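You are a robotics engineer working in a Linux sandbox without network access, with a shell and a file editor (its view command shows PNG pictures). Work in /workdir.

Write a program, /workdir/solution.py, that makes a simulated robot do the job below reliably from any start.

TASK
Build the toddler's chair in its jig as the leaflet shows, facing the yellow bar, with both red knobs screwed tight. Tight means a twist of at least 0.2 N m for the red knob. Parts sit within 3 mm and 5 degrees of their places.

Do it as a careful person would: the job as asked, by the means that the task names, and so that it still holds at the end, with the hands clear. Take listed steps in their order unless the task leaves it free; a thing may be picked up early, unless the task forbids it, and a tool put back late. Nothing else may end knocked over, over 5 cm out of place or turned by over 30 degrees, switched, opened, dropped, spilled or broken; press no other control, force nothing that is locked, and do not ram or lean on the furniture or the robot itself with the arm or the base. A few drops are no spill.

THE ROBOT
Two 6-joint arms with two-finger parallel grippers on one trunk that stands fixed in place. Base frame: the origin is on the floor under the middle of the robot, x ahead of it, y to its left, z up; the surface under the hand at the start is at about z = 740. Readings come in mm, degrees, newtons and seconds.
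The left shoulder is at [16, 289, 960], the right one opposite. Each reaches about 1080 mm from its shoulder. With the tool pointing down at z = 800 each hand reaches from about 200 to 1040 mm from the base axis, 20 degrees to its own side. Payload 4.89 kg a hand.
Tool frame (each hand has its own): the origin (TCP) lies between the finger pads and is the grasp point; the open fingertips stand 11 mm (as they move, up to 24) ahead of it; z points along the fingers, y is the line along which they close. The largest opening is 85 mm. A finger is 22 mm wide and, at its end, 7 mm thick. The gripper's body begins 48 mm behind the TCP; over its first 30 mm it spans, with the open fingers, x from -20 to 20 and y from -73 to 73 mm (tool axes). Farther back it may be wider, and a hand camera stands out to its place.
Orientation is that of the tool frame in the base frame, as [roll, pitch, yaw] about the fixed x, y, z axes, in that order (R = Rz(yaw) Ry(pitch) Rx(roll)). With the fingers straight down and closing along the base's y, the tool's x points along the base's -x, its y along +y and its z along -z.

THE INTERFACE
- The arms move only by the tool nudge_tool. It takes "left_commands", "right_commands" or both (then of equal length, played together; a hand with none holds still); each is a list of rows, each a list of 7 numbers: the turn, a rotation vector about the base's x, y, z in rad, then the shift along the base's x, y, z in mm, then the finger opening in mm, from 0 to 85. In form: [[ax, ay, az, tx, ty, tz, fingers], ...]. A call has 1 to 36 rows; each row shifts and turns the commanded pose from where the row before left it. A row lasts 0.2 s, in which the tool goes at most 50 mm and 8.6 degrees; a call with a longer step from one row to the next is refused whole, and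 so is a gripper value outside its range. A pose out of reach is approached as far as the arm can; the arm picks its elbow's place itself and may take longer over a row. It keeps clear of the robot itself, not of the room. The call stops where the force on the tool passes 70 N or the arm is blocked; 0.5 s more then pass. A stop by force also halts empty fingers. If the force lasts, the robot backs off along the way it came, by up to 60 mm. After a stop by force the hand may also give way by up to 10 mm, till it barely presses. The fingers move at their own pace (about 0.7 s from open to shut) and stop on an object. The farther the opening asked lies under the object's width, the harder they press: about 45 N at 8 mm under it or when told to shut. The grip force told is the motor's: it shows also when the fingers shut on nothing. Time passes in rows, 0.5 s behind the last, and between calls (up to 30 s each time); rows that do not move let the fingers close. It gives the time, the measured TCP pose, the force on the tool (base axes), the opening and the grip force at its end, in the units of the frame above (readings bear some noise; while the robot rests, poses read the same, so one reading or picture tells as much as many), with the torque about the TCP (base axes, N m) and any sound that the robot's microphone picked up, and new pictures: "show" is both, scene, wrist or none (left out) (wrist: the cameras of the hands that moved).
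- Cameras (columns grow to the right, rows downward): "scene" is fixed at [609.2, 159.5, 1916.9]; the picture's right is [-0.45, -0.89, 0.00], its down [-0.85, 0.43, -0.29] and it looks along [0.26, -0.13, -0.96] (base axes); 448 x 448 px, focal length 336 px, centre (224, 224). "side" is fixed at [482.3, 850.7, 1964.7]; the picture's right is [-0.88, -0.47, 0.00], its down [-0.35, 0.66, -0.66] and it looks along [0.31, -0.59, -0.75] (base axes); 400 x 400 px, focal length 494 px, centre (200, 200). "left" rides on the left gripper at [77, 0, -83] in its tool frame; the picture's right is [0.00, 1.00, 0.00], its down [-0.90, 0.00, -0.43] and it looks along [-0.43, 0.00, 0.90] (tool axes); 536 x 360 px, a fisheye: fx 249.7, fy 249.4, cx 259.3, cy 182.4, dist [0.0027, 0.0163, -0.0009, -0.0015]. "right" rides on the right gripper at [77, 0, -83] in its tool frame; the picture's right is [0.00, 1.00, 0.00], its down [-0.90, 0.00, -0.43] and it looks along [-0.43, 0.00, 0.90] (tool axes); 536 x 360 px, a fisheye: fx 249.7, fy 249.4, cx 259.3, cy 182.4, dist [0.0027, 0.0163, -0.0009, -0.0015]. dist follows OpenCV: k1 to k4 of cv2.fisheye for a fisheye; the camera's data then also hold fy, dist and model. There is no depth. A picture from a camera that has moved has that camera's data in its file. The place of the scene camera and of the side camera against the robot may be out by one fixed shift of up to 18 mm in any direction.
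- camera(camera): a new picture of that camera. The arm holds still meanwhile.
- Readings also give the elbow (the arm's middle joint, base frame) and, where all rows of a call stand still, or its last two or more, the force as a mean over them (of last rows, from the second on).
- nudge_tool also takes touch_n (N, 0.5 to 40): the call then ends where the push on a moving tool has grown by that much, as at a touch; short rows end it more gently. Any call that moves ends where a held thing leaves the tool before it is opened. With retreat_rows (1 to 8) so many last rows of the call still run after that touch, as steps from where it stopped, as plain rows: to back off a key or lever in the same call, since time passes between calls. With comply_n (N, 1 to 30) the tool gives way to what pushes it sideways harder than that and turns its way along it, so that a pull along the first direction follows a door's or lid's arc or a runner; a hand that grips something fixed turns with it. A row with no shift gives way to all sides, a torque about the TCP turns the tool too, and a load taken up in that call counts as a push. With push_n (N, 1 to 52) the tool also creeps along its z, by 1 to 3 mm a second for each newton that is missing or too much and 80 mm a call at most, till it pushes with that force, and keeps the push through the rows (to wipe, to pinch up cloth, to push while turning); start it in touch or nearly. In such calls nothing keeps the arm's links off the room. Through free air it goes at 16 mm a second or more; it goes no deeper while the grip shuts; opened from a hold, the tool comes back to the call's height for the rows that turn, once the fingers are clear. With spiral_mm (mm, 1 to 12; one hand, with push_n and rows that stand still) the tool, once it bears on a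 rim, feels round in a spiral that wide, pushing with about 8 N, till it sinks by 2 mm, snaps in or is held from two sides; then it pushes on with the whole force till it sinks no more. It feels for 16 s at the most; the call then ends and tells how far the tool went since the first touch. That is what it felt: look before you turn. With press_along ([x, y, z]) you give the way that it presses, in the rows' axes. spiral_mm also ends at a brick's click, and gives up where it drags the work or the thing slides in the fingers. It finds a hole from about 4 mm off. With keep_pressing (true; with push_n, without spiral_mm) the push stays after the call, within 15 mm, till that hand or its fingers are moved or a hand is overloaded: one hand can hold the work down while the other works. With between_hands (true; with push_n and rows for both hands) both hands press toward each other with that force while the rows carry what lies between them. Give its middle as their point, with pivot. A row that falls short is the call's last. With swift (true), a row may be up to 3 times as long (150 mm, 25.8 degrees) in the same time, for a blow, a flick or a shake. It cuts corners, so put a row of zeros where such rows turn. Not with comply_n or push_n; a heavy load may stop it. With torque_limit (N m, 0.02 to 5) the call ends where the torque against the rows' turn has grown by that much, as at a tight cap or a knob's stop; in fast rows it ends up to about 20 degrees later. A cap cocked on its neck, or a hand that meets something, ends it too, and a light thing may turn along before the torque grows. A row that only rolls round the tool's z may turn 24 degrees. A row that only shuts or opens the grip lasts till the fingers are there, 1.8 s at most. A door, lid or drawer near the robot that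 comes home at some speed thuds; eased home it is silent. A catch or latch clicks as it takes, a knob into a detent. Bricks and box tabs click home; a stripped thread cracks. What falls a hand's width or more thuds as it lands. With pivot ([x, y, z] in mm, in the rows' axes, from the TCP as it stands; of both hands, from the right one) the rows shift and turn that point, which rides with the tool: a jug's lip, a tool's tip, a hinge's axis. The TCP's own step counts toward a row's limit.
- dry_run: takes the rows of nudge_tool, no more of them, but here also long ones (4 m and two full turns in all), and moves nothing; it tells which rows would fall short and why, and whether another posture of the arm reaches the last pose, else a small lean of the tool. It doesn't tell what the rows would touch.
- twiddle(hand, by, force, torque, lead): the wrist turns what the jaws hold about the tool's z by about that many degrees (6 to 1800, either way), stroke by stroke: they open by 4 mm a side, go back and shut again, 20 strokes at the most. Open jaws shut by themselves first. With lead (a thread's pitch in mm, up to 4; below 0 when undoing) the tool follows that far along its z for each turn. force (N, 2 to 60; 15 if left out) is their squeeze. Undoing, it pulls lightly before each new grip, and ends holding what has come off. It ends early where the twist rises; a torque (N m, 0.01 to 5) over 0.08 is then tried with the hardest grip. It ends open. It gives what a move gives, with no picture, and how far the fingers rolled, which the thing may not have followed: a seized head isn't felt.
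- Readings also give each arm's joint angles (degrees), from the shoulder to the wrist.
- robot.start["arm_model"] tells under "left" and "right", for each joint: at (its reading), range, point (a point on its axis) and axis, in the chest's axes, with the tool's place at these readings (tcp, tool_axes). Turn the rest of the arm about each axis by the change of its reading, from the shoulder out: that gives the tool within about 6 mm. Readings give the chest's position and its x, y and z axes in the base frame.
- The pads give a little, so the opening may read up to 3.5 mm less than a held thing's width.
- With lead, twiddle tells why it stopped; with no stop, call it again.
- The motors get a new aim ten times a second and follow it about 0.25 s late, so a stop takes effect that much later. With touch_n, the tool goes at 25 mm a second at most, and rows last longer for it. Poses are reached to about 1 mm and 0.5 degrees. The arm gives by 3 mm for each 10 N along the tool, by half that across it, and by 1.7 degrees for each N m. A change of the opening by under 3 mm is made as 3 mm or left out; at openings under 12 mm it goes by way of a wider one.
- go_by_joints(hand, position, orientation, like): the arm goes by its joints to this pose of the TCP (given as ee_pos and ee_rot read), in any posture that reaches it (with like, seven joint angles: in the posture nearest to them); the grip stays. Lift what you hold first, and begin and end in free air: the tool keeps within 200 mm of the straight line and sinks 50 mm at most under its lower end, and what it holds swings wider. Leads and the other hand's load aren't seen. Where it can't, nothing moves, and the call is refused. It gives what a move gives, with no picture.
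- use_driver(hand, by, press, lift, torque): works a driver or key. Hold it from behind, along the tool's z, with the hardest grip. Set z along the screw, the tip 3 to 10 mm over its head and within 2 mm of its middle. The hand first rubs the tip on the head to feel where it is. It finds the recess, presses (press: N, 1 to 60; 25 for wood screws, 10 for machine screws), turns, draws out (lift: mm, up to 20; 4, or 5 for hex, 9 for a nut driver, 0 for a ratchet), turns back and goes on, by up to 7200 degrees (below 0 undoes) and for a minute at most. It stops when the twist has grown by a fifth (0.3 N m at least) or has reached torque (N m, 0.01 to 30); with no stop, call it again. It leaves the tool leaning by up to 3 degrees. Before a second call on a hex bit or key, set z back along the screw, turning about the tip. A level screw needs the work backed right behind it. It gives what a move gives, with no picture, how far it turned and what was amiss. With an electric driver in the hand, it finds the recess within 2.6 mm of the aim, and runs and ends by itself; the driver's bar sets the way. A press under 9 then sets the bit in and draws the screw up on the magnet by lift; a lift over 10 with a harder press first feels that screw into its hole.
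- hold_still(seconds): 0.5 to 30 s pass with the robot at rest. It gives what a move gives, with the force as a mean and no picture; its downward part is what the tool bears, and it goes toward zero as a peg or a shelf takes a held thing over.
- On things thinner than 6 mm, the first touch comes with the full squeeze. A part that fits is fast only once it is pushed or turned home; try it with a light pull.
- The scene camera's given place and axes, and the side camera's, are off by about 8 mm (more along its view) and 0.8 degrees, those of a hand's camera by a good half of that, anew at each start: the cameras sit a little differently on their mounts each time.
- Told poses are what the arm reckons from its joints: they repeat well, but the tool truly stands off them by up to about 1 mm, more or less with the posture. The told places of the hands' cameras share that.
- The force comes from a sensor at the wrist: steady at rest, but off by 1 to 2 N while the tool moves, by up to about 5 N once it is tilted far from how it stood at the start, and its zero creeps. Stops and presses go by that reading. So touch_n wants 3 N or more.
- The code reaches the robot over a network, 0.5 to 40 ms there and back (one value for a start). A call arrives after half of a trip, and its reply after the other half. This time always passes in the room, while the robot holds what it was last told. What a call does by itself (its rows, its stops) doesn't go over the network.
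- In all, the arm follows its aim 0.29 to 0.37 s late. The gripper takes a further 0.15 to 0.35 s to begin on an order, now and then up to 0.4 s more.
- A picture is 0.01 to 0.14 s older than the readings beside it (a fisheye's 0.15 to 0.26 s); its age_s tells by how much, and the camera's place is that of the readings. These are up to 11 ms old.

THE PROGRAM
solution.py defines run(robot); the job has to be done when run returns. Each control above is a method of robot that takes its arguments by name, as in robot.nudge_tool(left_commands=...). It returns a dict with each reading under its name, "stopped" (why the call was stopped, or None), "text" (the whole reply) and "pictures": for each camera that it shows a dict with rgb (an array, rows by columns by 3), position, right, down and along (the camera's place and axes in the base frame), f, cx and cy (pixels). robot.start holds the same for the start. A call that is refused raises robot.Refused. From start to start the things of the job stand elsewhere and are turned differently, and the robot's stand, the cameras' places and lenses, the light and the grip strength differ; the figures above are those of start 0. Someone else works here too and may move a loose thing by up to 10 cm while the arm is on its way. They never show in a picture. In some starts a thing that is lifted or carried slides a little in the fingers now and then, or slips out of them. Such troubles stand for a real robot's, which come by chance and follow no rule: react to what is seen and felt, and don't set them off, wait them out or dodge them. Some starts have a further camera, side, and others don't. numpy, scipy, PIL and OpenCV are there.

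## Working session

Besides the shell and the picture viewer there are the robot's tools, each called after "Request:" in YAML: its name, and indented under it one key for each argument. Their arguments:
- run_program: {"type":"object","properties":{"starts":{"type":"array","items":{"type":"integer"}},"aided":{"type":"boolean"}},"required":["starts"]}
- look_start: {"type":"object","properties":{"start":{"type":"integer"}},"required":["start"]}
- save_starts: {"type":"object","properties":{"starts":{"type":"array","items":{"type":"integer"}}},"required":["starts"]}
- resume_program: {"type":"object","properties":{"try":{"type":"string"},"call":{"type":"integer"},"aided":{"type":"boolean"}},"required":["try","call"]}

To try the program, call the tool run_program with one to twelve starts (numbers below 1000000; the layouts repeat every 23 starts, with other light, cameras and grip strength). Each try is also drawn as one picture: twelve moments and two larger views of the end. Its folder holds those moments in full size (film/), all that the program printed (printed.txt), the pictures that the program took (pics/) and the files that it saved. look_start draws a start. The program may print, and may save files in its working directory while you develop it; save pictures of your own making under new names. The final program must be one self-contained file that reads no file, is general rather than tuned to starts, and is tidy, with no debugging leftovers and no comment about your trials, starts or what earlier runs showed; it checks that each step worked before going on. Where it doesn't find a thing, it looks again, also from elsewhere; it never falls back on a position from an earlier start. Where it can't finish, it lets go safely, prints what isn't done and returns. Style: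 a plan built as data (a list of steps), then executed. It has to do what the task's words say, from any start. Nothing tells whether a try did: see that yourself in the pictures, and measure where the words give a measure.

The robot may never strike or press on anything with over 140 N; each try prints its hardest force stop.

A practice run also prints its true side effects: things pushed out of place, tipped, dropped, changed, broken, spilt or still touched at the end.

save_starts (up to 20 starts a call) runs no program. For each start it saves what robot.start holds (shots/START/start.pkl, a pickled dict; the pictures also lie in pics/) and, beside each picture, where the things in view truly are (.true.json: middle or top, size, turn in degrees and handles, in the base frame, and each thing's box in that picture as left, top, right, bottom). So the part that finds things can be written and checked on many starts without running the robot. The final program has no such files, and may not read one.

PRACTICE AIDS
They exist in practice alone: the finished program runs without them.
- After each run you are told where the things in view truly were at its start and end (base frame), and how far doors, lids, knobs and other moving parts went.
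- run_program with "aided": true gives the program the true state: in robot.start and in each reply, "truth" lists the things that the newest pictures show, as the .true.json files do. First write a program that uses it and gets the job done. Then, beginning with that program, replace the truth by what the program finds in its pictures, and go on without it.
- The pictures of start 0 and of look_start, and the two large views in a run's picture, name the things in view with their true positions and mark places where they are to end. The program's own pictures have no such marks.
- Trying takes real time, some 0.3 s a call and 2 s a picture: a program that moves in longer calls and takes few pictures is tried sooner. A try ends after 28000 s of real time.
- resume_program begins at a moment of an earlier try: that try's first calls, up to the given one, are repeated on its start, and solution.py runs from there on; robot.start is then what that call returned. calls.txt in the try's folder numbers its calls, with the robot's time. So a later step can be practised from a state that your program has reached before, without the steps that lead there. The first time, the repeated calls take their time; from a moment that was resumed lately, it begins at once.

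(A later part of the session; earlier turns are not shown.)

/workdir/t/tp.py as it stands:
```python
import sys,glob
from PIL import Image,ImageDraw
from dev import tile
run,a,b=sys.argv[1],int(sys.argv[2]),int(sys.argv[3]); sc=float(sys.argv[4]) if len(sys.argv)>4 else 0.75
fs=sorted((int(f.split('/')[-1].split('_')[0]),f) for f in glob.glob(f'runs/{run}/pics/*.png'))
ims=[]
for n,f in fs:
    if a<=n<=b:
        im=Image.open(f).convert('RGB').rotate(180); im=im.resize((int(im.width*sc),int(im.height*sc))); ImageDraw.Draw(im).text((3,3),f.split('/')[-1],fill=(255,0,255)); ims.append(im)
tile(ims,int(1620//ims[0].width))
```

Request:
run_program:
  starts: [520,521,522,523,524,525,526,527,528,529,530,531]

```text
start 520: the program ran to its end; ended at 2262 s after 1027 calls; force stops 0; side effects: none; picture: runs/043_start520/film.png
truly, at the start (base frame, mm): turned chair leg middle [844.0, -218.0, 823.0], turned -90.0 degrees; turned chair leg middle [844.0, -284.0, 823.0], turned -90.0 degrees; turned chair leg middle [844.0, -350.0, 823.0], turned -90.0 degrees; turned chair leg middle [844.0, -416.0, 823.0], turned -90.0 degrees; bored side stretcher middle [705.0, -453.0, 748.0], turned -155.0 degrees; bored side stretcher middle [1021.0, -192.0, 748.0], turned 92.0 degrees; notched cross stretcher middle [1039.0, -21.0, 748.0], turned -158.0 degrees; bored chair seat middle [790.0, 240.0, 770.0], turned -90.0 degrees; square back post middle [916.0, -218.0, 852.0], turned -90.0 degrees; square back post middle [916.0, -284.0, 852.0], turned -90.0 degrees; round back spindle middle [916.0, -355.0, 837.0], turned -90.0 degrees; round back spindle middle [916.0, -417.0, 837.0], turned -90.0 degrees; round back spindle middle [916.0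, -479.0, 837.0], turned -90.0 degrees; thick top rail middle [975.0, 259.0, 757.0], turned -88.0 degrees; red knob middle [874.0, -483.0, 774.0], turned -91.0 degrees; red knob middle [827.0, -479.0, 774.0], turned -77.0 degrees
truly, at the end (base frame, mm): turned chair leg middle [870.0, -135.0, 821.0], turned -92.0 degrees; turned chair leg middle [730.0, -135.0, 821.0], turned -90.0 degrees; turned chair leg middle [730.0, 35.0, 821.0], turned -93.0 degrees; turned chair leg middle [870.0, 35.0, 821.0], turned -92.0 degrees; bored side stretcher middle [800.0, 35.0, 804.0], turned 180.0 degrees; bored side stretcher middle [800.0, -135.0, 804.0], turned 0.0 degrees; notched cross stretcher middle [800.0, -50.0, 804.0], turned -90.0 degrees; bored chair seat middle [810.0, -50.0, 888.0], turned -90.0 degrees; square back post middle [901.0, -146.0, 986.0], turned -92.0 degrees; square back post middle [901.0, 46.0, 986.0], turned -92.0 degrees; round back spindle middle [901.0, -98.0, 971.0], turned -75.0 degrees; round back spindle middle [901.0, -50.0, 971.0], turned -75.0 degrees; round back spindle middle [901.0, -2.0, 971.0], turned -90.0 degrees; thick top rail middle [901.0, -50.0, 1063.0], turned -90.0 degrees; red knob middle [901.0, -146.0, 1092.0], turned -134.0 degrees; red knob middle [901.0, 46.0, 1092.0], turned -116.0 degrees
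lay out the bars: the fingers missed the cross
lay out the bars: the part slipped out of the fingers
fit a side: the part slipped out of the fingers
The chair is built.

start 521: the program ran to its end; ended at 2512 s after 1370 calls; force stops 0; side effects: none; picture: runs/043_start521/film.png
truly, at the start (base frame, mm): turned chair leg middle [844.0, -168.0, 823.0], turned -90.0 degrees; turned chair leg middle [844.0, -234.0, 823.0], turned -90.0 degrees; turned chair leg middle [844.0, -300.0, 823.0], turned -90.0 degrees; turned chair leg middle [844.0, -366.0, 823.0], turned -90.0 degrees; bored side stretcher middle [690.0, -416.0, 748.0], turned -76.0 degrees; bored side stretcher middle [629.0, -192.0, 748.0], turned -93.0 degrees; notched cross stretcher middle [958.0, 321.0, 748.0], turned -43.0 degrees; bored chair seat middle [790.0, 290.0, 770.0], turned -90.0 degrees; square back post middle [916.0, -168.0, 852.0], turned -90.0 degrees; square back post middle [916.0, -234.0, 852.0], turned -90.0 degrees; round back spindle middle [916.0, -305.0, 837.0], turned -90.0 degrees; round back spindle middle [916.0, -367.0, 837.0], turned -90.0 degrees; round back spindle middle [916.0, -429.0, 837.0], turned -90.0 degrees; thick top rail middle [1058.0, -73.0, 757.0], turned -109.0 degrees; red knob middle [853.0, -413.0, 774.0], turned -113.0 degrees; red knob middle [797.0, -420.0, 774.0], turned -90.0 degrees
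truly, at the end (base frame, mm): turned chair leg middle [870.0, 85.0, 821.0], turned -79.0 degrees; turned chair leg middle [730.0, -85.0, 821.0], turned -102.0 degrees; turned chair leg middle [730.0, 85.0, 821.0], turned -91.0 degrees; turned chair leg middle [870.0, -85.0, 821.0], turned -99.0 degrees; bored side stretcher middle [800.0, -85.0, 804.0], turned 0.0 degrees; bored side stretcher middle [800.0, 85.0, 804.0], turned 180.0 degrees; notched cross stretcher middle [800.0, 0.0, 804.0], turned -90.0 degrees; bored chair seat middle [810.0, 0.0, 888.0], turned -90.0 degrees; square back post middle [901.0, -96.0, 987.0], turned -92.0 degrees; square back post middle [901.0, 96.0, 986.0], turned -92.0 degrees; round back spindle middle [901.0, -48.0, 971.0], turned -75.0 degrees; round back spindle middle [901.0, 0.0, 971.0], turned -76.0 degrees; round back spindle middle [901.0, 48.0, 971.0], turned -90.0 degrees; thick top rail middle [901.0, 0.0, 1063.0], turned -90.0 degrees; red knob middle [901.0, 96.0, 1092.0], turned -139.0 degrees; red knob middle [901.0, -96.0, 1092.0], turned -133.0 degrees
fit a seat: the seat is not where it was
The chair is built.

start 522: the program ran to its end; ended at 2215 s after 1077 calls; force stops 0; side effects: none; picture: runs/043_start522/film.png
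truly, at the start (base frame, mm): turned chair leg middle [844.0, -118.0, 823.0], turned -90.0 degrees; turned chair leg middle [844.0, -184.0, 823.0], turned -90.0 degrees; turned chair leg middle [844.0, -250.0, 823.0], turned -90.0 degrees; turned chair leg middle [844.0, -316.0, 823.0], turned -90.0 degrees; bored side stretcher middle [624.0, -163.0, 748.0], turned -82.0 degrees; bored side stretcher middle [683.0, -411.0, 748.0], turned 81.0 degrees; notched cross stretcher middle [1037.0, 410.0, 748.0], turned -91.0 degrees; bored chair seat middle [790.0, 340.0, 770.0], turned -90.0 degrees; square back post middle [916.0, -118.0, 852.0], turned -90.0 degrees; square back post middle [916.0, -184.0, 852.0], turned -90.0 degrees; round back spindle middle [916.0, -255.0, 837.0], turned -90.0 degrees; round back spindle middle [916.0, -317.0, 837.0], turned -90.0 degrees; round back spindle middle [916.0, -379.0, 837.0], turned -90.0 degrees; thick top rail middle [1054.0, 63.0, 757.0], turned 39.0 degrees; red knob middle [873.0, -361.0, 774.0], turned -97.0 degrees; red knob middle [808.0, -382.0, 774.0], turned -87.0 degrees
truly, at the end (base frame, mm): turned chair leg middle [870.0, 135.0, 821.0], turned -87.0 degrees; turned chair leg middle [870.0, -35.0, 821.0], turned -97.0 degrees; turned chair leg middle [730.0, -35.0, 821.0], turned -97.0 degrees; turned chair leg middle [730.0, 135.0, 821.0], turned -89.0 degrees; bored side stretcher middle [800.0, 135.0, 804.0], turned -180.0 degrees; bored side stretcher middle [800.0, -35.0, 804.0], turned 0.0 degrees; notched cross stretcher middle [800.0, 50.0, 804.0], turned -90.0 degrees; bored chair seat middle [810.0, 50.0, 888.0], turned -90.0 degrees; square back post middle [901.0, 146.0, 986.0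], turned -92.0 degrees; square back post middle [901.0, -46.0, 986.0], turned -92.0 degrees; round back spindle middle [901.0, 2.0, 971.0], turned -75.0 degrees; round back spindle middle [901.0, 50.0, 971.0], turned -75.0 degrees; round back spindle middle [901.0, 98.0, 971.0], turned -90.0 degrees; thick top rail middle [901.0, 50.0, 1063.0], turned -90.0 degrees; red knob middle [901.0, 146.0, 1092.0], turned -118.0 degrees; red knob middle [901.0, -46.0, 1092.0], turned -133.0 degrees
lay out the bars: the part slipped out of the fingers
fit a cross: the part slipped out of the fingers
The chair is built.

start 523: the program ran to its end; ended at 2703 s after 1603 calls; force stops 0; side effects: none; picture: runs/043_start523/film.png
truly, at the start (base frame, mm): turned chair leg middle [844.0, -68.0, 823.0], turned -90.0 degrees; turned chair leg middle [844.0, -134.0, 823.0], turned -90.0 degrees; turned chair leg middle [844.0, -200.0, 823.0], turned -90.0 degrees; turned chair leg middle [844.0, -266.0, 823.0], turned -90.0 degrees; bored side stretcher middle [782.0, -427.0, 748.0], turned -170.0 degrees; bored side stretcher middle [738.0, -149.0, 748.0], turned -90.0 degrees; notched cross stretcher middle [954.0, 358.0, 748.0], turned 89.0 degrees; bored chair seat middle [790.0, 390.0, 770.0], turned -90.0 degrees; square back post middle [916.0, -68.0, 852.0], turned -90.0 degrees; square back post middle [916.0, -134.0, 852.0], turned -90.0 degrees; round back spindle middle [916.0, -205.0, 837.0], turned -90.0 degrees; round back spindle middle [916.0, -267.0, 837.0], turned -90.0 degrees; round back spindle middle [916.0, -329.0, 837.0], turned -90.0 degrees; thick top rail middle [1048.0, 95.0, 757.0], turned 161.0 degrees; red knob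 middle [875.0, -315.0, 774.0], turned -90.0 degrees; red knob middle [829.0, -334.0, 774.0], turned -103.0 degrees
truly, at the end (base frame, mm): turned chair leg middle [870.0, 185.0, 821.0], turned -98.0 degrees; turned chair leg middle [870.0, 15.0, 821.0], turned -80.0 degrees; turned chair leg middle [730.0, 185.0, 821.0], turned -78.0 degrees; turned chair leg middle [730.0, 15.0, 821.0], turned -102.0 degrees; bored side stretcher middle [800.0, 15.0, 804.0], turned 180.0 degrees; bored side stretcher middle [800.0, 185.0, 804.0], turned 0.0 degrees; notched cross stretcher middle [800.0, 100.0, 804.0], turned 90.0 degrees; bored chair seat middle [810.0, 100.0, 888.0], turned -90.0 degrees; square back post middle [901.0, 196.0, 986.0], turned -92.0 degrees; square back post middle [901.0, 4.0, 986.0], turned -92.0 degrees; round back spindle middle [901.0, 52.0, 971.0], turned -75.0 degrees; round back spindle middle [901.0, 100.0, 971.0], turned -76.0 degrees; round back spindle middle [901.0, 148.0, 971.0], turned -91.0 degrees; thick top rail middle [901.0, 100.0, 1063.0], turned 90.0 degrees; red knob middle [901.0, 4.0, 1092.0], turned -134.0 degrees; red knob middle [901.0, 196.0, 1092.0], turned -141.0 degrees
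The chair is built.

start 524: the program ran to its end; ended at 2227 s after 1104 calls; force stops 0; side effects: none; picture: runs/043_start524/film.png
truly, at the start (base frame, mm): turned chair leg middle [844.0, -118.0, 823.0], turned -90.0 degrees; turned chair leg middle [844.0, -184.0, 823.0], turned -90.0 degrees; turned chair leg middle [844.0, -250.0, 823.0], turned -90.0 degrees; turned chair leg middle [844.0, -316.0, 823.0], turned -90.0 degrees; bored side stretcher middle [663.0, -171.0, 748.0], turned 94.0 degrees; bored side stretcher middle [718.0, -461.0, 748.0], turned -12.0 degrees; notched cross stretcher middle [961.0, 336.0, 748.0], turned -77.0 degrees; bored chair seat middle [790.0, 340.0, 770.0], turned -90.0 degrees; square back post middle [916.0, -118.0, 852.0], turned -90.0 degrees; square back post middle [916.0, -184.0, 852.0], turned -90.0 degrees; round back spindle middle [916.0, -255.0, 837.0], turned -90.0 degrees; round back spindle middle [916.0, -317.0, 837.0], turned -90.0 degrees; round back spindle middle [916.0, -379.0, 837.0], turned -90.0 degrees; thick top rail middle [983.0, 46.0, 757.0], turned 75.0 degrees; red knob middle [877.0, -385.0, 774.0], turned -92.0 degrees; red knob middle [803.0, -370.0, 774.0], turned -86.0 degrees
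truly, at the end (base frame, mm): turned chair leg middle [870.0, 135.0, 821.0], turned -89.0 degrees; turned chair leg middle [870.0, -35.0, 821.0], turned -91.0 degrees; turned chair leg middle [730.0, 135.0, 821.0], turned -101.0 degrees; turned chair leg middle [730.0, -35.0, 821.0], turned 123.0 degrees; bored side stretcher middle [800.0, 135.0, 804.0], turned -180.0 degrees; bored side stretcher middle [800.0, -35.0, 804.0], turned 0.0 degrees; notched cross stretcher middle [800.0, 50.0, 804.0], turned -90.0 degrees; bored chair seat middle [810.0, 50.0, 888.0], turned -90.0 degrees; square back post middle [901.0, 146.0, 986.0], turned -92.0 degrees; square back post middle [901.0, -46.0, 986.0], turned -92.0 degrees; round back spindle middle [901.0, 2.0, 971.0], turned -76.0 degrees; round back spindle middle [901.0, 50.0, 971.0], turned -76.0 degrees; round back spindle middle [901.0, 98.0, 971.0], turned -89.0 degrees; thick top rail middle [901.0, 50.0, 1063.0], turned 90.0 degrees; red knob middle [901.0, -46.0, 1092.0], turned -130.0 degrees; red knob middle [901.0, 146.0, 1092.0], turned -113.0 degrees
fit a leg: the leg is not seen in the fingers
clear the hands: something was heard to fall
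fit a leg: the part slipped out of the fingers
fit a seat: the part slipped out of the fingers
The chair is built.

start 525: the program ran to its end; ended at 1397 s after 562 calls; force stops 0; side effects: none; picture: runs/043_start525/film.png
truly, at the start (base frame, mm): turned chair leg middle [844.0, -18.0, 823.0], turned -90.0 degrees; turned chair leg middle [844.0, -84.0, 823.0], turned -90.0 degrees; turned chair leg middle [844.0, -150.0, 823.0], turned -90.0 degrees; turned chair leg middle [844.0, -216.0, 823.0], turned -90.0 degrees; bored side stretcher middle [776.0, -378.0, 748.0], turned -2.0 degrees; bored side stretcher middle [667.0, -92.0, 748.0], turned -66.0 degrees; notched cross stretcher middle [952.0, 447.0, 748.0], turned 84.0 degrees; bored chair seat middle [790.0, 440.0, 770.0], turned -90.0 degrees; square back post middle [916.0, -18.0, 852.0], turned -90.0 degrees; square back post middle [916.0, -84.0, 852.0], turned -90.0 degrees; round back spindle middle [916.0, -155.0, 837.0], turned -90.0 degrees; round back spindle middle [916.0, -217.0, 837.0], turned -90.0 degrees; round back spindle middle [916.0, -279.0, 837.0], turned -90.0 degrees; thick top rail middle [1073.0, 147.0, 757.0], turned -69.0 degrees; red knob middle [866.0, -278.0, 774.0], turned -83.0 degrees; red knob middle [800.0, -282.0, 774.0], turned -101.0 degrees
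truly, at the end (base frame, mm): turned chair leg middle [870.0, 235.0, 821.0], turned -90.0 degrees; turned chair leg middle [870.0, 65.0, 821.0], turned -90.0 degrees; turned chair leg middle [730.0, 235.0, 821.0], turned -89.0 degrees; turned chair leg middle [730.0, 65.0, 821.0], turned -91.0 degrees; bored side stretcher middle [800.0, 65.0, 804.0], turned 0.0 degrees; bored side stretcher middle [800.0, 235.0, 804.0], turned 0.0 degrees; notched cross stretcher middle [800.0, 150.0, 804.0], turned 90.0 degrees; bored chair seat middle [810.0, 150.0, 888.0], turned -90.0 degrees; square back post middle [916.0, -18.0, 852.0], turned -90.0 degrees; square back post middle [916.0, -84.0, 852.0], turned -90.0 degrees; round back spindle middle [901.0, 150.0, 971.0], turned -75.0 degrees; round back spindle middle [901.0, 198.0, 971.0], turned -77.0 degrees; round back spindle middle [803.0, 122.0, 905.0], turned -60.0 degrees; thick top rail middle [626.0, 168.0, 757.0], turned -90.0 degrees; red knob middle [866.0, -278.0, 774.0], turned -83.0 degrees; red knob middle [800.0, -282.0, 774.0], turned -101.0 degrees
fit a spindle: the part slipped out of the fingers
fit a spindle: no spindle can be had
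fit a spindle: no spindle can be had
fit a spindle: no spindle can be had
fit a spindle: no spindle can be had
fit a spindle: no spindle can be had
fit a spindle: no spindle can be had
Not done: fitting a spindle, fitting a post, fitting a post, fitting a rail, fitting a knob, fitting a knob, tightening a knob, tightening a knob

start 526: the program ran to its end; ended at 2184 s after 1172 calls; force stops 0; side effects: none; picture: runs/043_start526/film.png
truly, at the start (base frame, mm): turned chair leg middle [844.0, -118.0, 823.0], turned -90.0 degrees; turned chair leg middle [844.0, -184.0, 823.0], turned -90.0 degrees; turned chair leg middle [844.0, -250.0, 823.0], turned -90.0 degrees; turned chair leg middle [844.0, -316.0, 823.0], turned -90.0 degrees; bored side stretcher middle [674.0, -219.0, 748.0], turned -65.0 degrees; bored side stretcher middle [648.0, 78.0, 748.0], turned 67.0 degrees; notched cross stretcher middle [1039.0, 349.0, 748.0], turned -90.0 degrees; bored chair seat middle [790.0, 340.0, 770.0], turned -90.0 degrees; square back post middle [916.0, -118.0, 852.0], turned -90.0 degrees; square back post middle [916.0, -184.0, 852.0], turned -90.0 degrees; round back spindle middle [916.0, -255.0, 837.0], turned -90.0 degrees; round back spindle middle [916.0, -317.0, 837.0], turned -90.0 degrees; round back spindle middle [916.0, -379.0, 837.0], turned -90.0 degrees; thick top rail middle [963.0, 353.0, 757.0], turned -97.0 degrees; red knob middle [869.0, -386.0, 774.0], turned -81.0 degrees; red knob middle [805.0, -390.0, 774.0], turned -64.0 degrees
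truly, at the end (base frame, mm): turned chair leg middle [870.0, 135.0, 821.0], turned -97.0 degrees; turned chair leg middle [870.0, -35.0, 821.0], turned -101.0 degrees; turned chair leg middle [730.0, -35.0, 821.0], turned -101.0 degrees; turned chair leg middle [730.0, 135.0, 821.0], turned -79.0 degrees; bored side stretcher middle [800.0, 135.0, 804.0], turned 0.0 degrees; bored side stretcher middle [800.0, -35.0, 804.0], turned 0.0 degrees; notched cross stretcher middle [800.0, 50.0, 804.0], turned -90.0 degrees; bored chair seat middle [810.0, 50.0, 888.0], turned -90.0 degrees; square back post middle [901.0, 146.0, 986.0], turned -92.0 degrees; square back post middle [901.0, -46.0, 986.0], turned -92.0 degrees; round back spindle middle [901.0, 2.0, 971.0], turned -76.0 degrees; round back spindle middle [901.0, 50.0, 971.0], turned -76.0 degrees; round back spindle middle [901.0, 98.0, 971.0], turned -90.0 degrees; thick top rail middle [901.0, 50.0, 1063.0], turned -90.0 degrees; red knob middle [901.0, 146.0, 1092.0], turned -132.0 degrees; red knob middle [901.0, -46.0, 1092.0], turned -97.0 degrees
The chair is built.

start 527: the program ran to its end; ended at 2232 s after 1225 calls; force stops 0; side effects: none; picture: runs/043_start527/film.png
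truly, at the start (base frame, mm): turned chair leg middle [844.0, -118.0, 823.0], turned -90.0 degrees; turned chair leg middle [844.0, -184.0, 823.0], turned -90.0 degrees; turned chair leg middle [844.0, -250.0, 823.0], turned -90.0 degrees; turned chair leg middle [844.0, -316.0, 823.0], turned -90.0 degrees; bored side stretcher middle [703.0, -173.0, 748.0], turned -24.0 degrees; bored side stretcher middle [674.0, -356.0, 748.0], turned 59.0 degrees; notched cross stretcher middle [1035.0, 350.0, 748.0], turned -90.0 degrees; bored chair seat middle [790.0, 340.0, 770.0], turned -90.0 degrees; square back post middle [916.0, -118.0, 852.0], turned -90.0 degrees; square back post middle [916.0, -184.0, 852.0], turned -90.0 degrees; round back spindle middle [916.0, -255.0, 837.0], turned -90.0 degrees; round back spindle middle [916.0, -317.0, 837.0], turned -90.0 degrees; round back spindle middle [916.0, -379.0, 837.0], turned -90.0 degrees; thick top rail middle [994.0, 307.0, 757.0], turned -89.0 degrees; red knob middle [829.0, -385.0, 774.0], turned -101.0 degrees; red knob middle [784.0, -382.0, 774.0], turned -90.0 degrees
truly, at the end (base frame, mm): turned chair leg middle [870.0, 135.0, 821.0], turned -89.0 degrees; turned chair leg middle [870.0, -35.0, 821.0], turned -99.0 degrees; turned chair leg middle [730.0, -35.0, 821.0], turned -80.0 degrees; turned chair leg middle [730.0, 135.0, 821.0], turned -101.0 degrees; bored side stretcher middle [800.0, 135.0, 804.0], turned 0.0 degrees; bored side stretcher middle [800.0, -35.0, 804.0], turned 0.0 degrees; notched cross stretcher middle [800.0, 50.0, 804.0], turned -90.0 degrees; bored chair seat middle [810.0, 50.0, 888.0], turned -90.0 degrees; square back post middle [901.0, 146.0, 986.0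], turned -92.0 degrees; square back post middle [901.0, -46.0, 986.0], turned -92.0 degrees; round back spindle middle [901.0, 2.0, 971.0], turned -75.0 degrees; round back spindle middle [901.0, 50.0, 971.0], turned -76.0 degrees; round back spindle middle [901.0, 98.0, 971.0], turned -90.0 degrees; thick top rail middle [901.0, 50.0, 1063.0], turned -90.0 degrees; red knob middle [901.0, -46.0, 1092.0], turned -139.0 degrees; red knob middle [901.0, 146.0, 1092.0], turned -117.0 degrees
The chair is built.

start 528: the program ran to its end; ended at 2871 s after 1563 calls; force stops 0; side effects: none; picture: runs/043_start528/film.png
truly, at the start (base frame, mm): turned chair leg middle [844.0, -18.0, 823.0], turned -90.0 degrees; turned chair leg middle [844.0, -84.0, 823.0], turned -90.0 degrees; turned chair leg middle [844.0, -150.0, 823.0], turned -90.0 degrees; turned chair leg middle [844.0, -216.0, 823.0], turned -90.0 degrees; bored side stretcher middle [727.0, -149.0, 748.0], turned 133.0 degrees; bored side stretcher middle [1020.0, 123.0, 748.0], turned -176.0 degrees; notched cross stretcher middle [804.0, 321.0, 748.0], turned 169.0 degrees; bored chair seat middle [790.0, 440.0, 770.0], turned -90.0 degrees; square back post middle [916.0, -18.0, 852.0], turned -90.0 degrees; square back post middle [916.0, -84.0, 852.0], turned -90.0 degrees; round back spindle middle [916.0, -155.0, 837.0], turned -90.0 degrees; round back spindle middle [916.0, -217.0, 837.0], turned -90.0 degrees; round back spindle middle [916.0, -279.0, 837.0], turned -90.0 degrees; thick top rail middle [978.0, 453.0, 757.0], turned -73.0 degrees; red knob middle [876.0, -272.0, 774.0], turned -89.0 degrees; red knob middle [818.0, -285.0, 774.0], turned -86.0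 degrees
truly, at the end (base frame, mm): turned chair leg middle [870.0, 235.0, 821.0], turned -103.0 degrees; turned chair leg middle [870.0, 65.0, 821.0], turned -102.0 degrees; turned chair leg middle [730.0, 235.0, 821.0], turned -102.0 degrees; turned chair leg middle [730.0, 65.0, 821.0], turned -84.0 degrees; bored side stretcher middle [800.0, 65.0, 804.0], turned 180.0 degrees; bored side stretcher middle [800.0, 235.0, 804.0], turned 180.0 degrees; notched cross stretcher middle [800.0, 150.0, 804.0], turned 90.0 degrees; bored chair seat middle [810.0, 150.0, 888.0], turned -90.0 degrees; square back post middle [901.0, 54.0, 986.0], turned -92.0 degrees; square back post middle [901.0, 246.0, 986.0], turned -92.0 degrees; round back spindle middle [901.0, 102.0, 971.0], turned -78.0 degrees; round back spindle middle [901.0, 150.0, 971.0], turned -79.0 degrees; round back spindle middle [901.0, 198.0, 971.0], turned -96.0 degrees; thick top rail middle [901.0, 150.0, 1063.0], turned -90.0 degrees; red knob middle [901.0, 54.0, 1092.0], turned -126.0 degrees; red knob middle [901.0, 246.0, 1092.0], turned 22.0 degrees
fit a side: the fingers met something on their way
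fit a seat: the part slipped out of the fingers
fit a knob: the knob does not go in
The chair is built.

start 529: the program ran to its end; ended at 2171 s after 1120 calls; force stops 0; side effects: none; picture: runs/043_start529/film.png
truly, at the start (base frame, mm): turned chair leg middle [844.0, -168.0, 823.0], turned -90.0 degrees; turned chair leg middle [844.0, -234.0, 823.0], turned -90.0 degrees; turned chair leg middle [844.0, -300.0, 823.0], turned -90.0 degrees; turned chair leg middle [844.0, -366.0, 823.0], turned -90.0 degrees; bored side stretcher middle [659.0, -227.0, 748.0], turned -60.0 degrees; bored side stretcher middle [662.0, -388.0, 748.0], turned -20.0 degrees; notched cross stretcher middle [1027.0, 189.0, 748.0], turned -75.0 degrees; bored chair seat middle [790.0, 290.0, 770.0], turned -90.0 degrees; square back post middle [916.0, -168.0, 852.0], turned -90.0 degrees; square back post middle [916.0, -234.0, 852.0], turned -90.0 degrees; round back spindle middle [916.0, -305.0, 837.0], turned -90.0 degrees; round back spindle middle [916.0, -367.0, 837.0], turned -90.0 degrees; round back spindle middle [916.0, -429.0, 837.0], turned -90.0 degrees; thick top rail middle [944.0, 200.0, 757.0], turned -83.0 degrees; red knob middle [828.0, -443.0, 774.0], turned -89.0 degrees; red knob middle [784.0, -432.0, 774.0], turned -90.0 degrees
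truly, at the end (base frame, mm): turned chair leg middle [870.0, 85.0, 821.0], turned -82.0 degrees; turned chair leg middle [730.0, -85.0, 821.0], turned -103.0 degrees; turned chair leg middle [730.0, 85.0, 821.0], turned -101.0 degrees; turned chair leg middle [870.0, -85.0, 821.0], turned -81.0 degrees; bored side stretcher middle [800.0, -85.0, 804.0], turned 0.0 degrees; bored side stretcher middle [800.0, 85.0, 804.0], turned 0.0 degrees; notched cross stretcher middle [800.0, 0.0, 804.0], turned -90.0 degrees; bored chair seat middle [810.0, 0.0, 888.0], turned -90.0 degrees; square back post middle [901.0, -96.0, 986.0], turned -92.0 degrees; square back post middle [901.0, 96.0, 986.0], turned -92.0 degrees; round back spindle middle [901.0, -48.0, 971.0], turned -76.0 degrees; round back spindle middle [901.0, 0.0, 971.0], turned -76.0 degrees; round back spindle middle [901.0, 48.0, 971.0], turned -87.0 degrees; thick top rail middle [901.0, 0.0, 1063.0], turned -90.0 degrees; red knob middle [901.0, -96.0, 1092.0], turned -138.0 degrees; red knob middle [901.0, 96.0, 1092.0], turned -131.0 degrees
fit a side: the fingers met something on their way
The chair is built.

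start 530: the program ran to its end; ended at 2297 s after 1235 calls; force stops 0; side effects: none; picture: runs/043_start530/film.png
truly, at the start (base frame, mm): turned chair leg middle [844.0, -168.0, 823.0], turned -90.0 degrees; turned chair leg middle [844.0, -234.0, 823.0], turned -90.0 degrees; turned chair leg middle [844.0, -300.0, 823.0], turned -90.0 degrees; turned chair leg middle [844.0, -366.0, 823.0], turned -90.0 degrees; bored side stretcher middle [676.0, -239.0, 748.0], turned -94.0 degrees; bored side stretcher middle [774.0, -240.0, 748.0], turned -84.0 degrees; notched cross stretcher middle [1032.0, 314.0, 748.0], turned -91.0 degrees; bored chair seat middle [790.0, 290.0, 770.0], turned -90.0 degrees; square back post middle [916.0, -168.0, 852.0], turned -90.0 degrees; square back post middle [916.0, -234.0, 852.0], turned -90.0 degrees; round back spindle middle [916.0, -305.0, 837.0], turned -90.0 degrees; round back spindle middle [916.0, -367.0, 837.0], turned -90.0 degrees; round back spindle middle [916.0, -429.0, 837.0], turned -90.0 degrees; thick top rail middle [961.0, 232.0, 757.0], turned -102.0 degrees; red knob middle [868.0, -431.0, 774.0], turned -68.0 degrees; red knob middle [820.0, -418.0, 774.0], turned -90.0 degrees
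truly, at the end (base frame, mm): turned chair leg middle [870.0, 85.0, 821.0], turned -83.0 degrees; turned chair leg middle [730.0, -85.0, 821.0], turned -101.0 degrees; turned chair leg middle [730.0, 85.0, 821.0], turned -101.0 degrees; turned chair leg middle [870.0, -85.0, 821.0], turned -102.0 degrees; bored side stretcher middle [800.0, 85.0, 804.0], turned 0.0 degrees; bored side stretcher middle [800.0, -85.0, 804.0], turned 0.0 degrees; notched cross stretcher middle [800.0, 0.0, 804.0], turned -90.0 degrees; bored chair seat middle [810.0, 0.0, 888.0], turned -90.0 degrees; square back post middle [901.0, -96.0, 986.0], turned -92.0 degrees; square back post middle [901.0, 96.0, 986.0], turned -92.0 degrees; round back spindle middle [901.0, -48.0, 971.0], turned -74.0 degrees; round back spindle middle [901.0, 0.0, 971.0], turned -83.0 degrees; round back spindle middle [901.0, 48.0, 971.0], turned -90.0 degrees; thick top rail middle [901.0, 0.0, 1063.0], turned -90.0 degrees; red knob middle [901.0, -96.0, 1092.0], turned -101.0 degrees; red knob middle [901.0, 96.0, 1092.0], turned -127.0 degrees
The chair is built.

start 531: the program ran to its end; ended at 2127 s after 1135 calls; force stops 0; side effects: none; picture: runs/043_start531/film.png
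truly, at the start (base frame, mm): turned chair leg middle [844.0, -68.0, 823.0], turned -90.0 degrees; turned chair leg middle [844.0, -134.0, 823.0], turned -90.0 degrees; turned chair leg middle [844.0, -200.0, 823.0], turned -90.0 degrees; turned chair leg middle [844.0, -266.0, 823.0], turned -90.0 degrees; bored side stretcher middle [655.0, -133.0, 748.0], turned 88.0 degrees; bored side stretcher middle [724.0, -185.0, 748.0], turned -92.0 degrees; notched cross stretcher middle [1051.0, 385.0, 748.0], turned -87.0 degrees; bored chair seat middle [790.0, 390.0, 770.0], turned -90.0 degrees; square back post middle [916.0, -68.0, 852.0], turned -90.0 degrees; square back post middle [916.0, -134.0, 852.0], turned -90.0 degrees; round back spindle middle [916.0, -205.0, 837.0], turned -90.0 degrees; round back spindle middle [916.0, -267.0, 837.0], turned -90.0 degrees; round back spindle middle [916.0, -329.0, 837.0], turned -90.0 degrees; thick top rail middle [958.0, 414.0, 757.0], turned -79.0 degrees; red knob middle [860.0, -311.0, 774.0], turned -89.0 degrees; red knob middle [809.0, -333.0, 774.0], turned -94.0 degrees
truly, at the end (base frame, mm): turned chair leg middle [870.0, 185.0, 821.0], turned -88.0 degrees; turned chair leg middle [870.0, 15.0, 821.0], turned -92.0 degrees; turned chair leg middle [730.0, 185.0, 821.0], turned -102.0 degrees; turned chair leg middle [730.0, 15.0, 821.0], turned -94.0 degrees; bored side stretcher middle [800.0, 185.0, 804.0], turned 0.0 degrees; bored side stretcher middle [800.0, 15.0, 804.0], turned -180.0 degrees; notched cross stretcher middle [800.0, 100.0, 804.0], turned -90.0 degrees; bored chair seat middle [810.0, 100.0, 888.0], turned -90.0 degrees; square back post middle [901.0, 196.0, 986.0],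 turned -92.0 degrees; square back post middle [901.0, 4.0, 986.0], turned -92.0 degrees; round back spindle middle [901.0, 52.0, 971.0], turned -76.0 degrees; round back spindle middle [901.0, 100.0, 971.0], turned -76.0 degrees; round back spindle middle [901.0, 148.0, 971.0], turned -90.0 degrees; thick top rail middle [901.0, 100.0, 1063.0], turned -90.0 degrees; red knob middle [901.0, 4.0, 1092.0], turned -127.0 degrees; red knob middle [901.0, 196.0, 1092.0], turned -124.0 degrees
The chair is built.
```

```bash
cd /workdir; grep -n camera runs/043_start525/calls.txt | awk '{print $1}' | cut -d: -f1 | tr '\n' ' ' | tail -c 420; echo; ./py t/tp.py 043_start525 345 392 0.5
```

```text
309 311 320 321 325 326 329 330 333 335 344 345 349 350 353 354 360 362 364 366 368 371 373 375 377 379 382 384 386 388 390 393 395 397 399 401 405 407 409 411 413 416 418 420 422 424 427 429 431 433 435 438 440 442 444 446 450 452 454 456 458 461 463 465 467 469 472 474 476 480 482 484 486 488 491 493 495 497 499 502 504 506 509 511 513 516 518 521 523 525 527 529 533 535 537 539 541 544 546 548 550 552 555 557 559 
```

View /workdir/v/a.png

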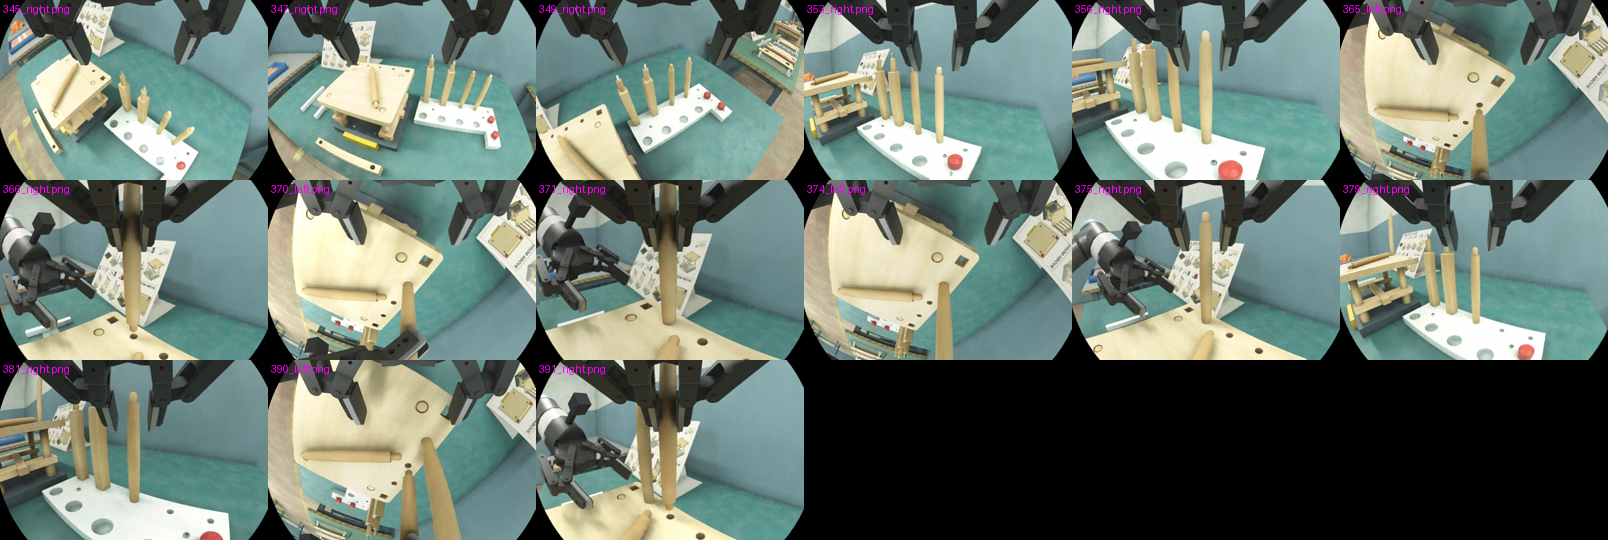

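```bash
cd /workdir && sed -n 150,376p src/g_plan.py
```

```text
        self.hand, self.part, self.pose, self.grasps, self.way = hand, part, pose, grasps, way
        self.entry, self.shut, self.hold = grasps.entries[index], grasps.shuts[index], grasps.poses[index]
        self.row, self.goal, self.score, self.source = index[0], goal, score, source


def is_pinned(part, things):
    """Whether a bar or a peg lies on the part."""
    parts = Solids([(thing, thing.pose) for thing in things if thing.kind in BARS + PEGS and not thing.hand])
    gaps = parts.clearances(part.shape.body, np.array([moved(part.pose, height * UP) for height in (0, 8, 16)]), 0)
    return gaps[1:].min() < gaps[0] - 3


class Transfers:
    """All ways to take a part where it lies, or where a source holds it out."""

    def __init__(self, part, things, source=None):
        self.part, self.things, self.source, self.takings = part, without(things, part), source, {}
        self.rooms = {hand: Room(hand, self.things) for hand in HANDS}
        self.pose, self.taking_rooms = part.pose, {} if is_pinned(part, self.things) else self.rooms
        if source:
            taker, tool = other(source.hand), source.goal @ source.hold
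            room = Room(taker, self.things, [tool, tool @ shift(z=-STANDOFF)], source.grasps.opening)
            self.pose, self.taking_rooms = source.goal, {taker: room}

    def choices(self, *styles):
        return [(hand, grasps) for grasps in grasps_of(self.part.kind) for hand in self.taking_rooms
                if grasps.style in styles]

    def has_room(self, hand, grasps, index):
        """Whether there is room for what a grasp does with the part: a skewed one swings it, a scoop stands it up."""
        room, hold = self.rooms[hand], grasps.poses[index]
        if grasps.style == "scoop":
            rim, tips = standing_up(hold)
            return room.clearances(self.pose @ tips @ rim, grasps.opening, spare=3).min() > 3
        if grasps.style == "skewed" and self.part.kind != "knob":
            swung = moved(self.pose @ grasps.entries[index] @ inverse(hold), 4 * UP)
            return room.solids.clearances(self.part.shape.body, swung[None], 2)[0] >= 2
        return True

    def taking(self, hand, grasps):
        """The grasps that can be had, the best first, with their ease and way in each turn."""
        if (hand, grasps) not in self.takings:
            lying = Thing(self.part.kind, self.pose)
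            ease, ways = self.taking_rooms[hand].access(self.pose @ grasps.entries, grasps, lying)
            for index in zip(*np.nonzero(np.isfinite(ease))):
                if not self.has_room(hand, grasps, index):
                    ease[index] = -np.inf
            ease -= grasps.costs[:, None]
            rows = np.argsort(-ease.max(1))[:np.isfinite(ease).any(1).sum()]
            self.takings[hand, grasps] = rows, ease[rows], ways[rows]
        return self.takings[hand, grasps]

    def by(self, hand, grasps, goal, rise, most=None):
        """The best transfer with the most so many best of these grasps, or None."""
        rows, taking, ways = (column[:most] for column in self.taking(hand, grasps))
        starts, ends = self.pose @ grasps.poses[rows], goal @ grasps.poses[rows]
        leaving = self.rooms[hand].access(ends, grasps, Thing(self.part.kind, goal), rise)[0]
        alike = np.einsum("naij,nbij->nab", starts[..., :3, :3], ends[..., :3, :3])
        scores = taking[:, :, None] + leaving[:, None, :] + 0.2 * alike
        if not np.isfinite(scores).any():
            return None
        n, a, b = np.unravel_index(scores.argmax(), scores.shape)
        spun = ends[n, b] @ inverse(grasps.poses[rows[n], a])
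        return Transfer(hand, self.part, self.pose, grasps, (rows[n], a), ways[n, a], spun, scores.max(), self.source)

    def to_place(self, goal, rise):
        """The best transfer that is fit to put the part in at the goal, coming down from rise above it, or None."""
        return best_of(self.by(hand, grasps, goal, rise)
                       for hand, grasps in self.choices("plain", "scoop") if grasps.fits)

    def to_table(self, spot):
        """The best transfer to a spot on the table by the surest style of grasp that allows one, or None."""
        transfers = (best_of(self.by(*choice, spot, HOVER, 60) for choice in self.choices(style))
                     for style in ("plain", "rough", "skewed"))
        return next(filter(None, transfers), None)

    def singly(self):
        """Each way to take the part, in its easiest turn and with no goal."""
        return [Transfer(hand, self.part, self.pose, grasps, (row, k), ways[k], None, ease[k])
                for hand, grasps in self.choices("plain", "scoop", "rough", "skewed")
                for row, ease, ways in zip(*self.taking(hand, grasps)) for k in [ease.argmax()]]

    def offers(self):
        """Transfers, picked at random, that hold the part out over the table towards the other hand."""
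        rng, middle = np.random.default_rng(0), self.part.shape.body.middle
        choices = [choice for choice in self.choices("plain") if len(self.taking(*choice)[0])]
        for _ in range(1500 if choices and self.part.kind != "seat" else 0):
            hand, grasps = choices[rng.integers(len(choices))]
            rows, ease, ways = self.taking(hand, grasps)
            n = int(len(rows) * rng.random() ** 2)
            index, (azimuth, tilt, roll) = (rows[n], ease[n].argmax()), rng.uniform((0, 20, -180), (110, 110, 180))
            load = Thing(self.part.kind, inverse(grasps.poses[index]))
            shown = tool_pose((0, 0, 0), -azimuth if hand == "left" else azimuth, tilt, roll) @ load.pose
            shown = moved(shown, rng.uniform((670, -250, 930), (760, 250, 1120)) - apply(shown, middle))
            tools = shown @ grasps.poses[index] @ np.array([shift(), shift(z=-STANDOFF)])
            if self.rooms[hand].clearances(tools, grasps.opening, load, spare=30).min() >= MARGIN:
                yield Transfer(hand, self.part, self.pose, grasps, index, ways[n, index[1]], shown, ease[n].max())

    def by_both_hands(self, goal, rise):
        """A transfer to a place for which one hand passes the part to the other, or None."""
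        onward = (Transfers(self.part, self.things, offer).to_place(goal, rise) for offer in self.offers())
        found = itertools.islice(filter(None, itertools.islice(onward, 250)), 12)
        return max(found, key=lambda transfer: transfer.score + transfer.source.score, default=None)


def best_of(transfers):
    return max(filter(None, transfers), key=lambda transfer: transfer.score, default=None)


def first(things, kind):
    return next(thing for thing in things if thing.kind == kind)


def staging_spots(kind, tip, things):
    """Free poses for a part on the table, unlike each other, the roomiest near the jig's front first."""
    table, jig, body = first(things, "table"), first(things, "jig"), SHAPES[kind].body
    low, high, rest = table.shape.skin.min(0), table.shape.skin.max(0), resting(kind, tip, TABLE_Z)
    places = itertools.product(np.arange(low[0] + 35, 1000, 20), np.arange(low[1] + 110, high[1] - 110, 35), (0,))
    yaws = range(0, 360 // SYMMETRY[kind] if tip[2, 2] > 0.99 else 360, 30)
    spots = np.array([frame(place) @ turn("z", yaw) @ rest for place in places for yaw in yaws])
    solids = Solids([(thing, thing.pose) for thing in without(things, table) if not thing.hand])
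    gaps = np.concatenate([solids.clearances(body, spots[k:k + 200], 45) for k in range(0, len(spots), 200)])
    front = (body.centres @ spots[:, 0, :3].T - body.radii[:, None]).min(0) + spots[:, 0, 3]
    away = np.linalg.norm(spots[:, :2, 3] - (690, jig.pose[1, 3] - 120), axis=1)
    costs = away - 6 * gaps - 3 * np.minimum(front - low[0], 60)
    spots = spots[[k for k in np.argsort(costs) if gaps[k] > 18 and front[k] > low[0] + 5]]
    while len(spots):
        yield spots[0]
        spots = spots[np.linalg.norm(spots[:, :3] @ (100, 0, 0, 0) - spots[0, :3] @ (100, 0, 0, 0), axis=1)
                      + np.linalg.norm(spots[:, :3, 3] - spots[0, :3, 3], axis=1) > 85]


def tips_for(part):
    """The attitudes in which to set a part down, the best first; a peg is laid flat."""
    if part.kind in PEGS:
        return TIPS[part.kind][1:]
    return sorted(TIPS[part.kind], key=lambda tip: -tip[2, :3] @ part.pose[2, :3])


def stand_rests(things):
    """The seat's poses on its stand, the usual one first, each with the hands and grasps that can leave it there."""
    others = [thing for thing in things if thing.kind != "seat"]
    for quarters in (0, 1, -1, 2):
        rest = moved(first(things, "stand").pose, 22 * UP) @ turn("z", 90 * quarters)
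        yield rest, {(scoop.hand, scoop.row) for scoop in Transfers(Thing("seat", rest), others).singly()}


def easiest(part, things):
    """The easiest way to take a part, or None. The seat is taken only so that it can be put better on its stand."""
    transfers = Transfers(part, things).singly()
    if part.kind != "seat" or not transfers:
        return best_of(transfers)
    better = itertools.takewhile(lambda rest: max(gap_between(rest[0], part.pose)) > 6, stand_rests(things))
    fitting = (best_of(t for t in transfers if (t.hand, t.row) in scoops) for _, scoops in better)
    return next(filter(None, fitting), None)


def staging(part, things, later, goal, rise):
    """A transfer that sets the part down on the table so that it can go on to the goal among the later things."""
    transfers, choices = Transfers(part, things), []
    seats = [seat for seat in things if seat.kind == "seat" and seat.pose[2, 3] < TABLE_Z + 60]
    taken = without(things + later, part) + [Thing("room", seat.pose, SCOOP_ROOM) for seat in seats]
    for tip in tips_for(part) if transfers.singly() and part.kind != "seat" else ():
        for spot in itertools.islice(staging_spots(part.kind, tip, taken), 30):
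            transfer = transfers.to_table(spot)
            onward = transfer and Transfers(Thing(part.kind, transfer.goal), without(later, part)).to_place(goal, rise)
            if onward:
                choices.append((transfer.score + onward.score, transfer))
            if len(choices) == 4:
                break
        if choices:
            return max(choices, key=lambda choice: choice[0])[1]
    return None


def blockers(part, things, loose):
    """As few as possible of the nearby loose things without which the part could be taken."""
    middle, gone = pivot_of(part)[:3, 3], []
    for thing in sorted(without(loose, part), key=lambda thing: np.linalg.norm(pivot_of(thing)[:3, 3] - middle))[:8]:
        gone.append(thing)
        if easiest(part, without(things, *gone)):
            for spared in gone[:-1]:
                if easiest(part, without(things, *without(gone, spared))):
                    gone.remove(spared)
            return gone
    return []


def presses(part):
    """Poses of the tool with its shut fingertips on top of a part, and how awkward each is."""
    own, poses, costs = Solids([(part, part.pose)]), [], []
    for along in (0, 25, -25, 60, -60):
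        above = apply(part.pose, part.shape.body.middle + along * part.shape.axis) + 200 * UP
        top = above - min(own.cast(above, -UP[None])[0][0], 400) * UP
        for azimuth, tilt, roll in itertools.product(range(0, 360, 15), (15, 30, 45, 55, 64), (0, 180)):
            poses.append(frame(top) @ turn("z", azimuth) @ by_tips((0, 0, 0), 0, tilt, roll))
            costs.append(abs(along) / 40 + tilt / 60 + roll / 900)
    on_top = np.abs(own.clearances(gripper_shape(0).body, moved(poses, 3 * UP), 6) - 3) < 2
    return np.array(poses)[on_top], np.array(costs)[on_top]


def dragging(part, things, goal, rise):
    """A hand, the pose in which it presses on a lying part, and a shift to where the part can be taken; or None."""
    others, table, options = without(things, part), first(things, "table"), []
    if part.kind == "knob" or is_pinned(part, others):
        return None
    obstacles, (poses, costs) = Solids([(thing, thing.pose) for thing in without(others, table)]), presses(part)
    rooms = [Room(hand, others) for hand in HANDS]
    starts = [np.min([room.clearances(moved(poses, up * UP), 0, spare=3) for up in (0, 20, 40)], 0) > 3
              for room in rooms]
    margin = 35 if part.kind == "seat" else 60
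    low, high = table.shape.skin.min(0) + margin, table.shape.skin.max(0) - margin
    for distance, azimuth in itertools.product((30, 60, 100, 150, 200, 260), range(0, 360, 20)):
        by = apply(turn("z", azimuth), (distance, 0, 0))
        there, middle = Thing(part.kind, moved(part.pose, by)), pivot_of(part)[:3, 3] + by
        gaps = obstacles.clearances(part.shape.body, moved(line(part.pose, there.pose, 6), 2 * UP), 5)
        would_roll = SYMMETRY[part.kind] > 4 and abs(part.pose[:3, 2] @ by) < 0.96 * distance
        if would_roll or ((middle < low) | (middle > high))[:2].any() or gaps.min() < gaps[0] - 2 or gaps[-1] < 5:
            continue
        taking = easiest(there, others) or Transfers(there, others).to_place(goal, rise)
        for room, usable in zip(rooms, map(np.flatnonzero, starts)) if taking else ():
            for share in np.linspace(1, 0, 2 + distance // 20):
                usable = usable[room.clearances(moved(poses[usable], share * by), 0, spare=3) > 3]
            options += [(taking.score - costs[k] - distance / 150, room.hand, poses[k], by) for k in usable]
        if any(score > 1 - distance / 100 for score, *_ in options):
            break
    return max(options, key=lambda option: option[0])[1:] if options else None
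```

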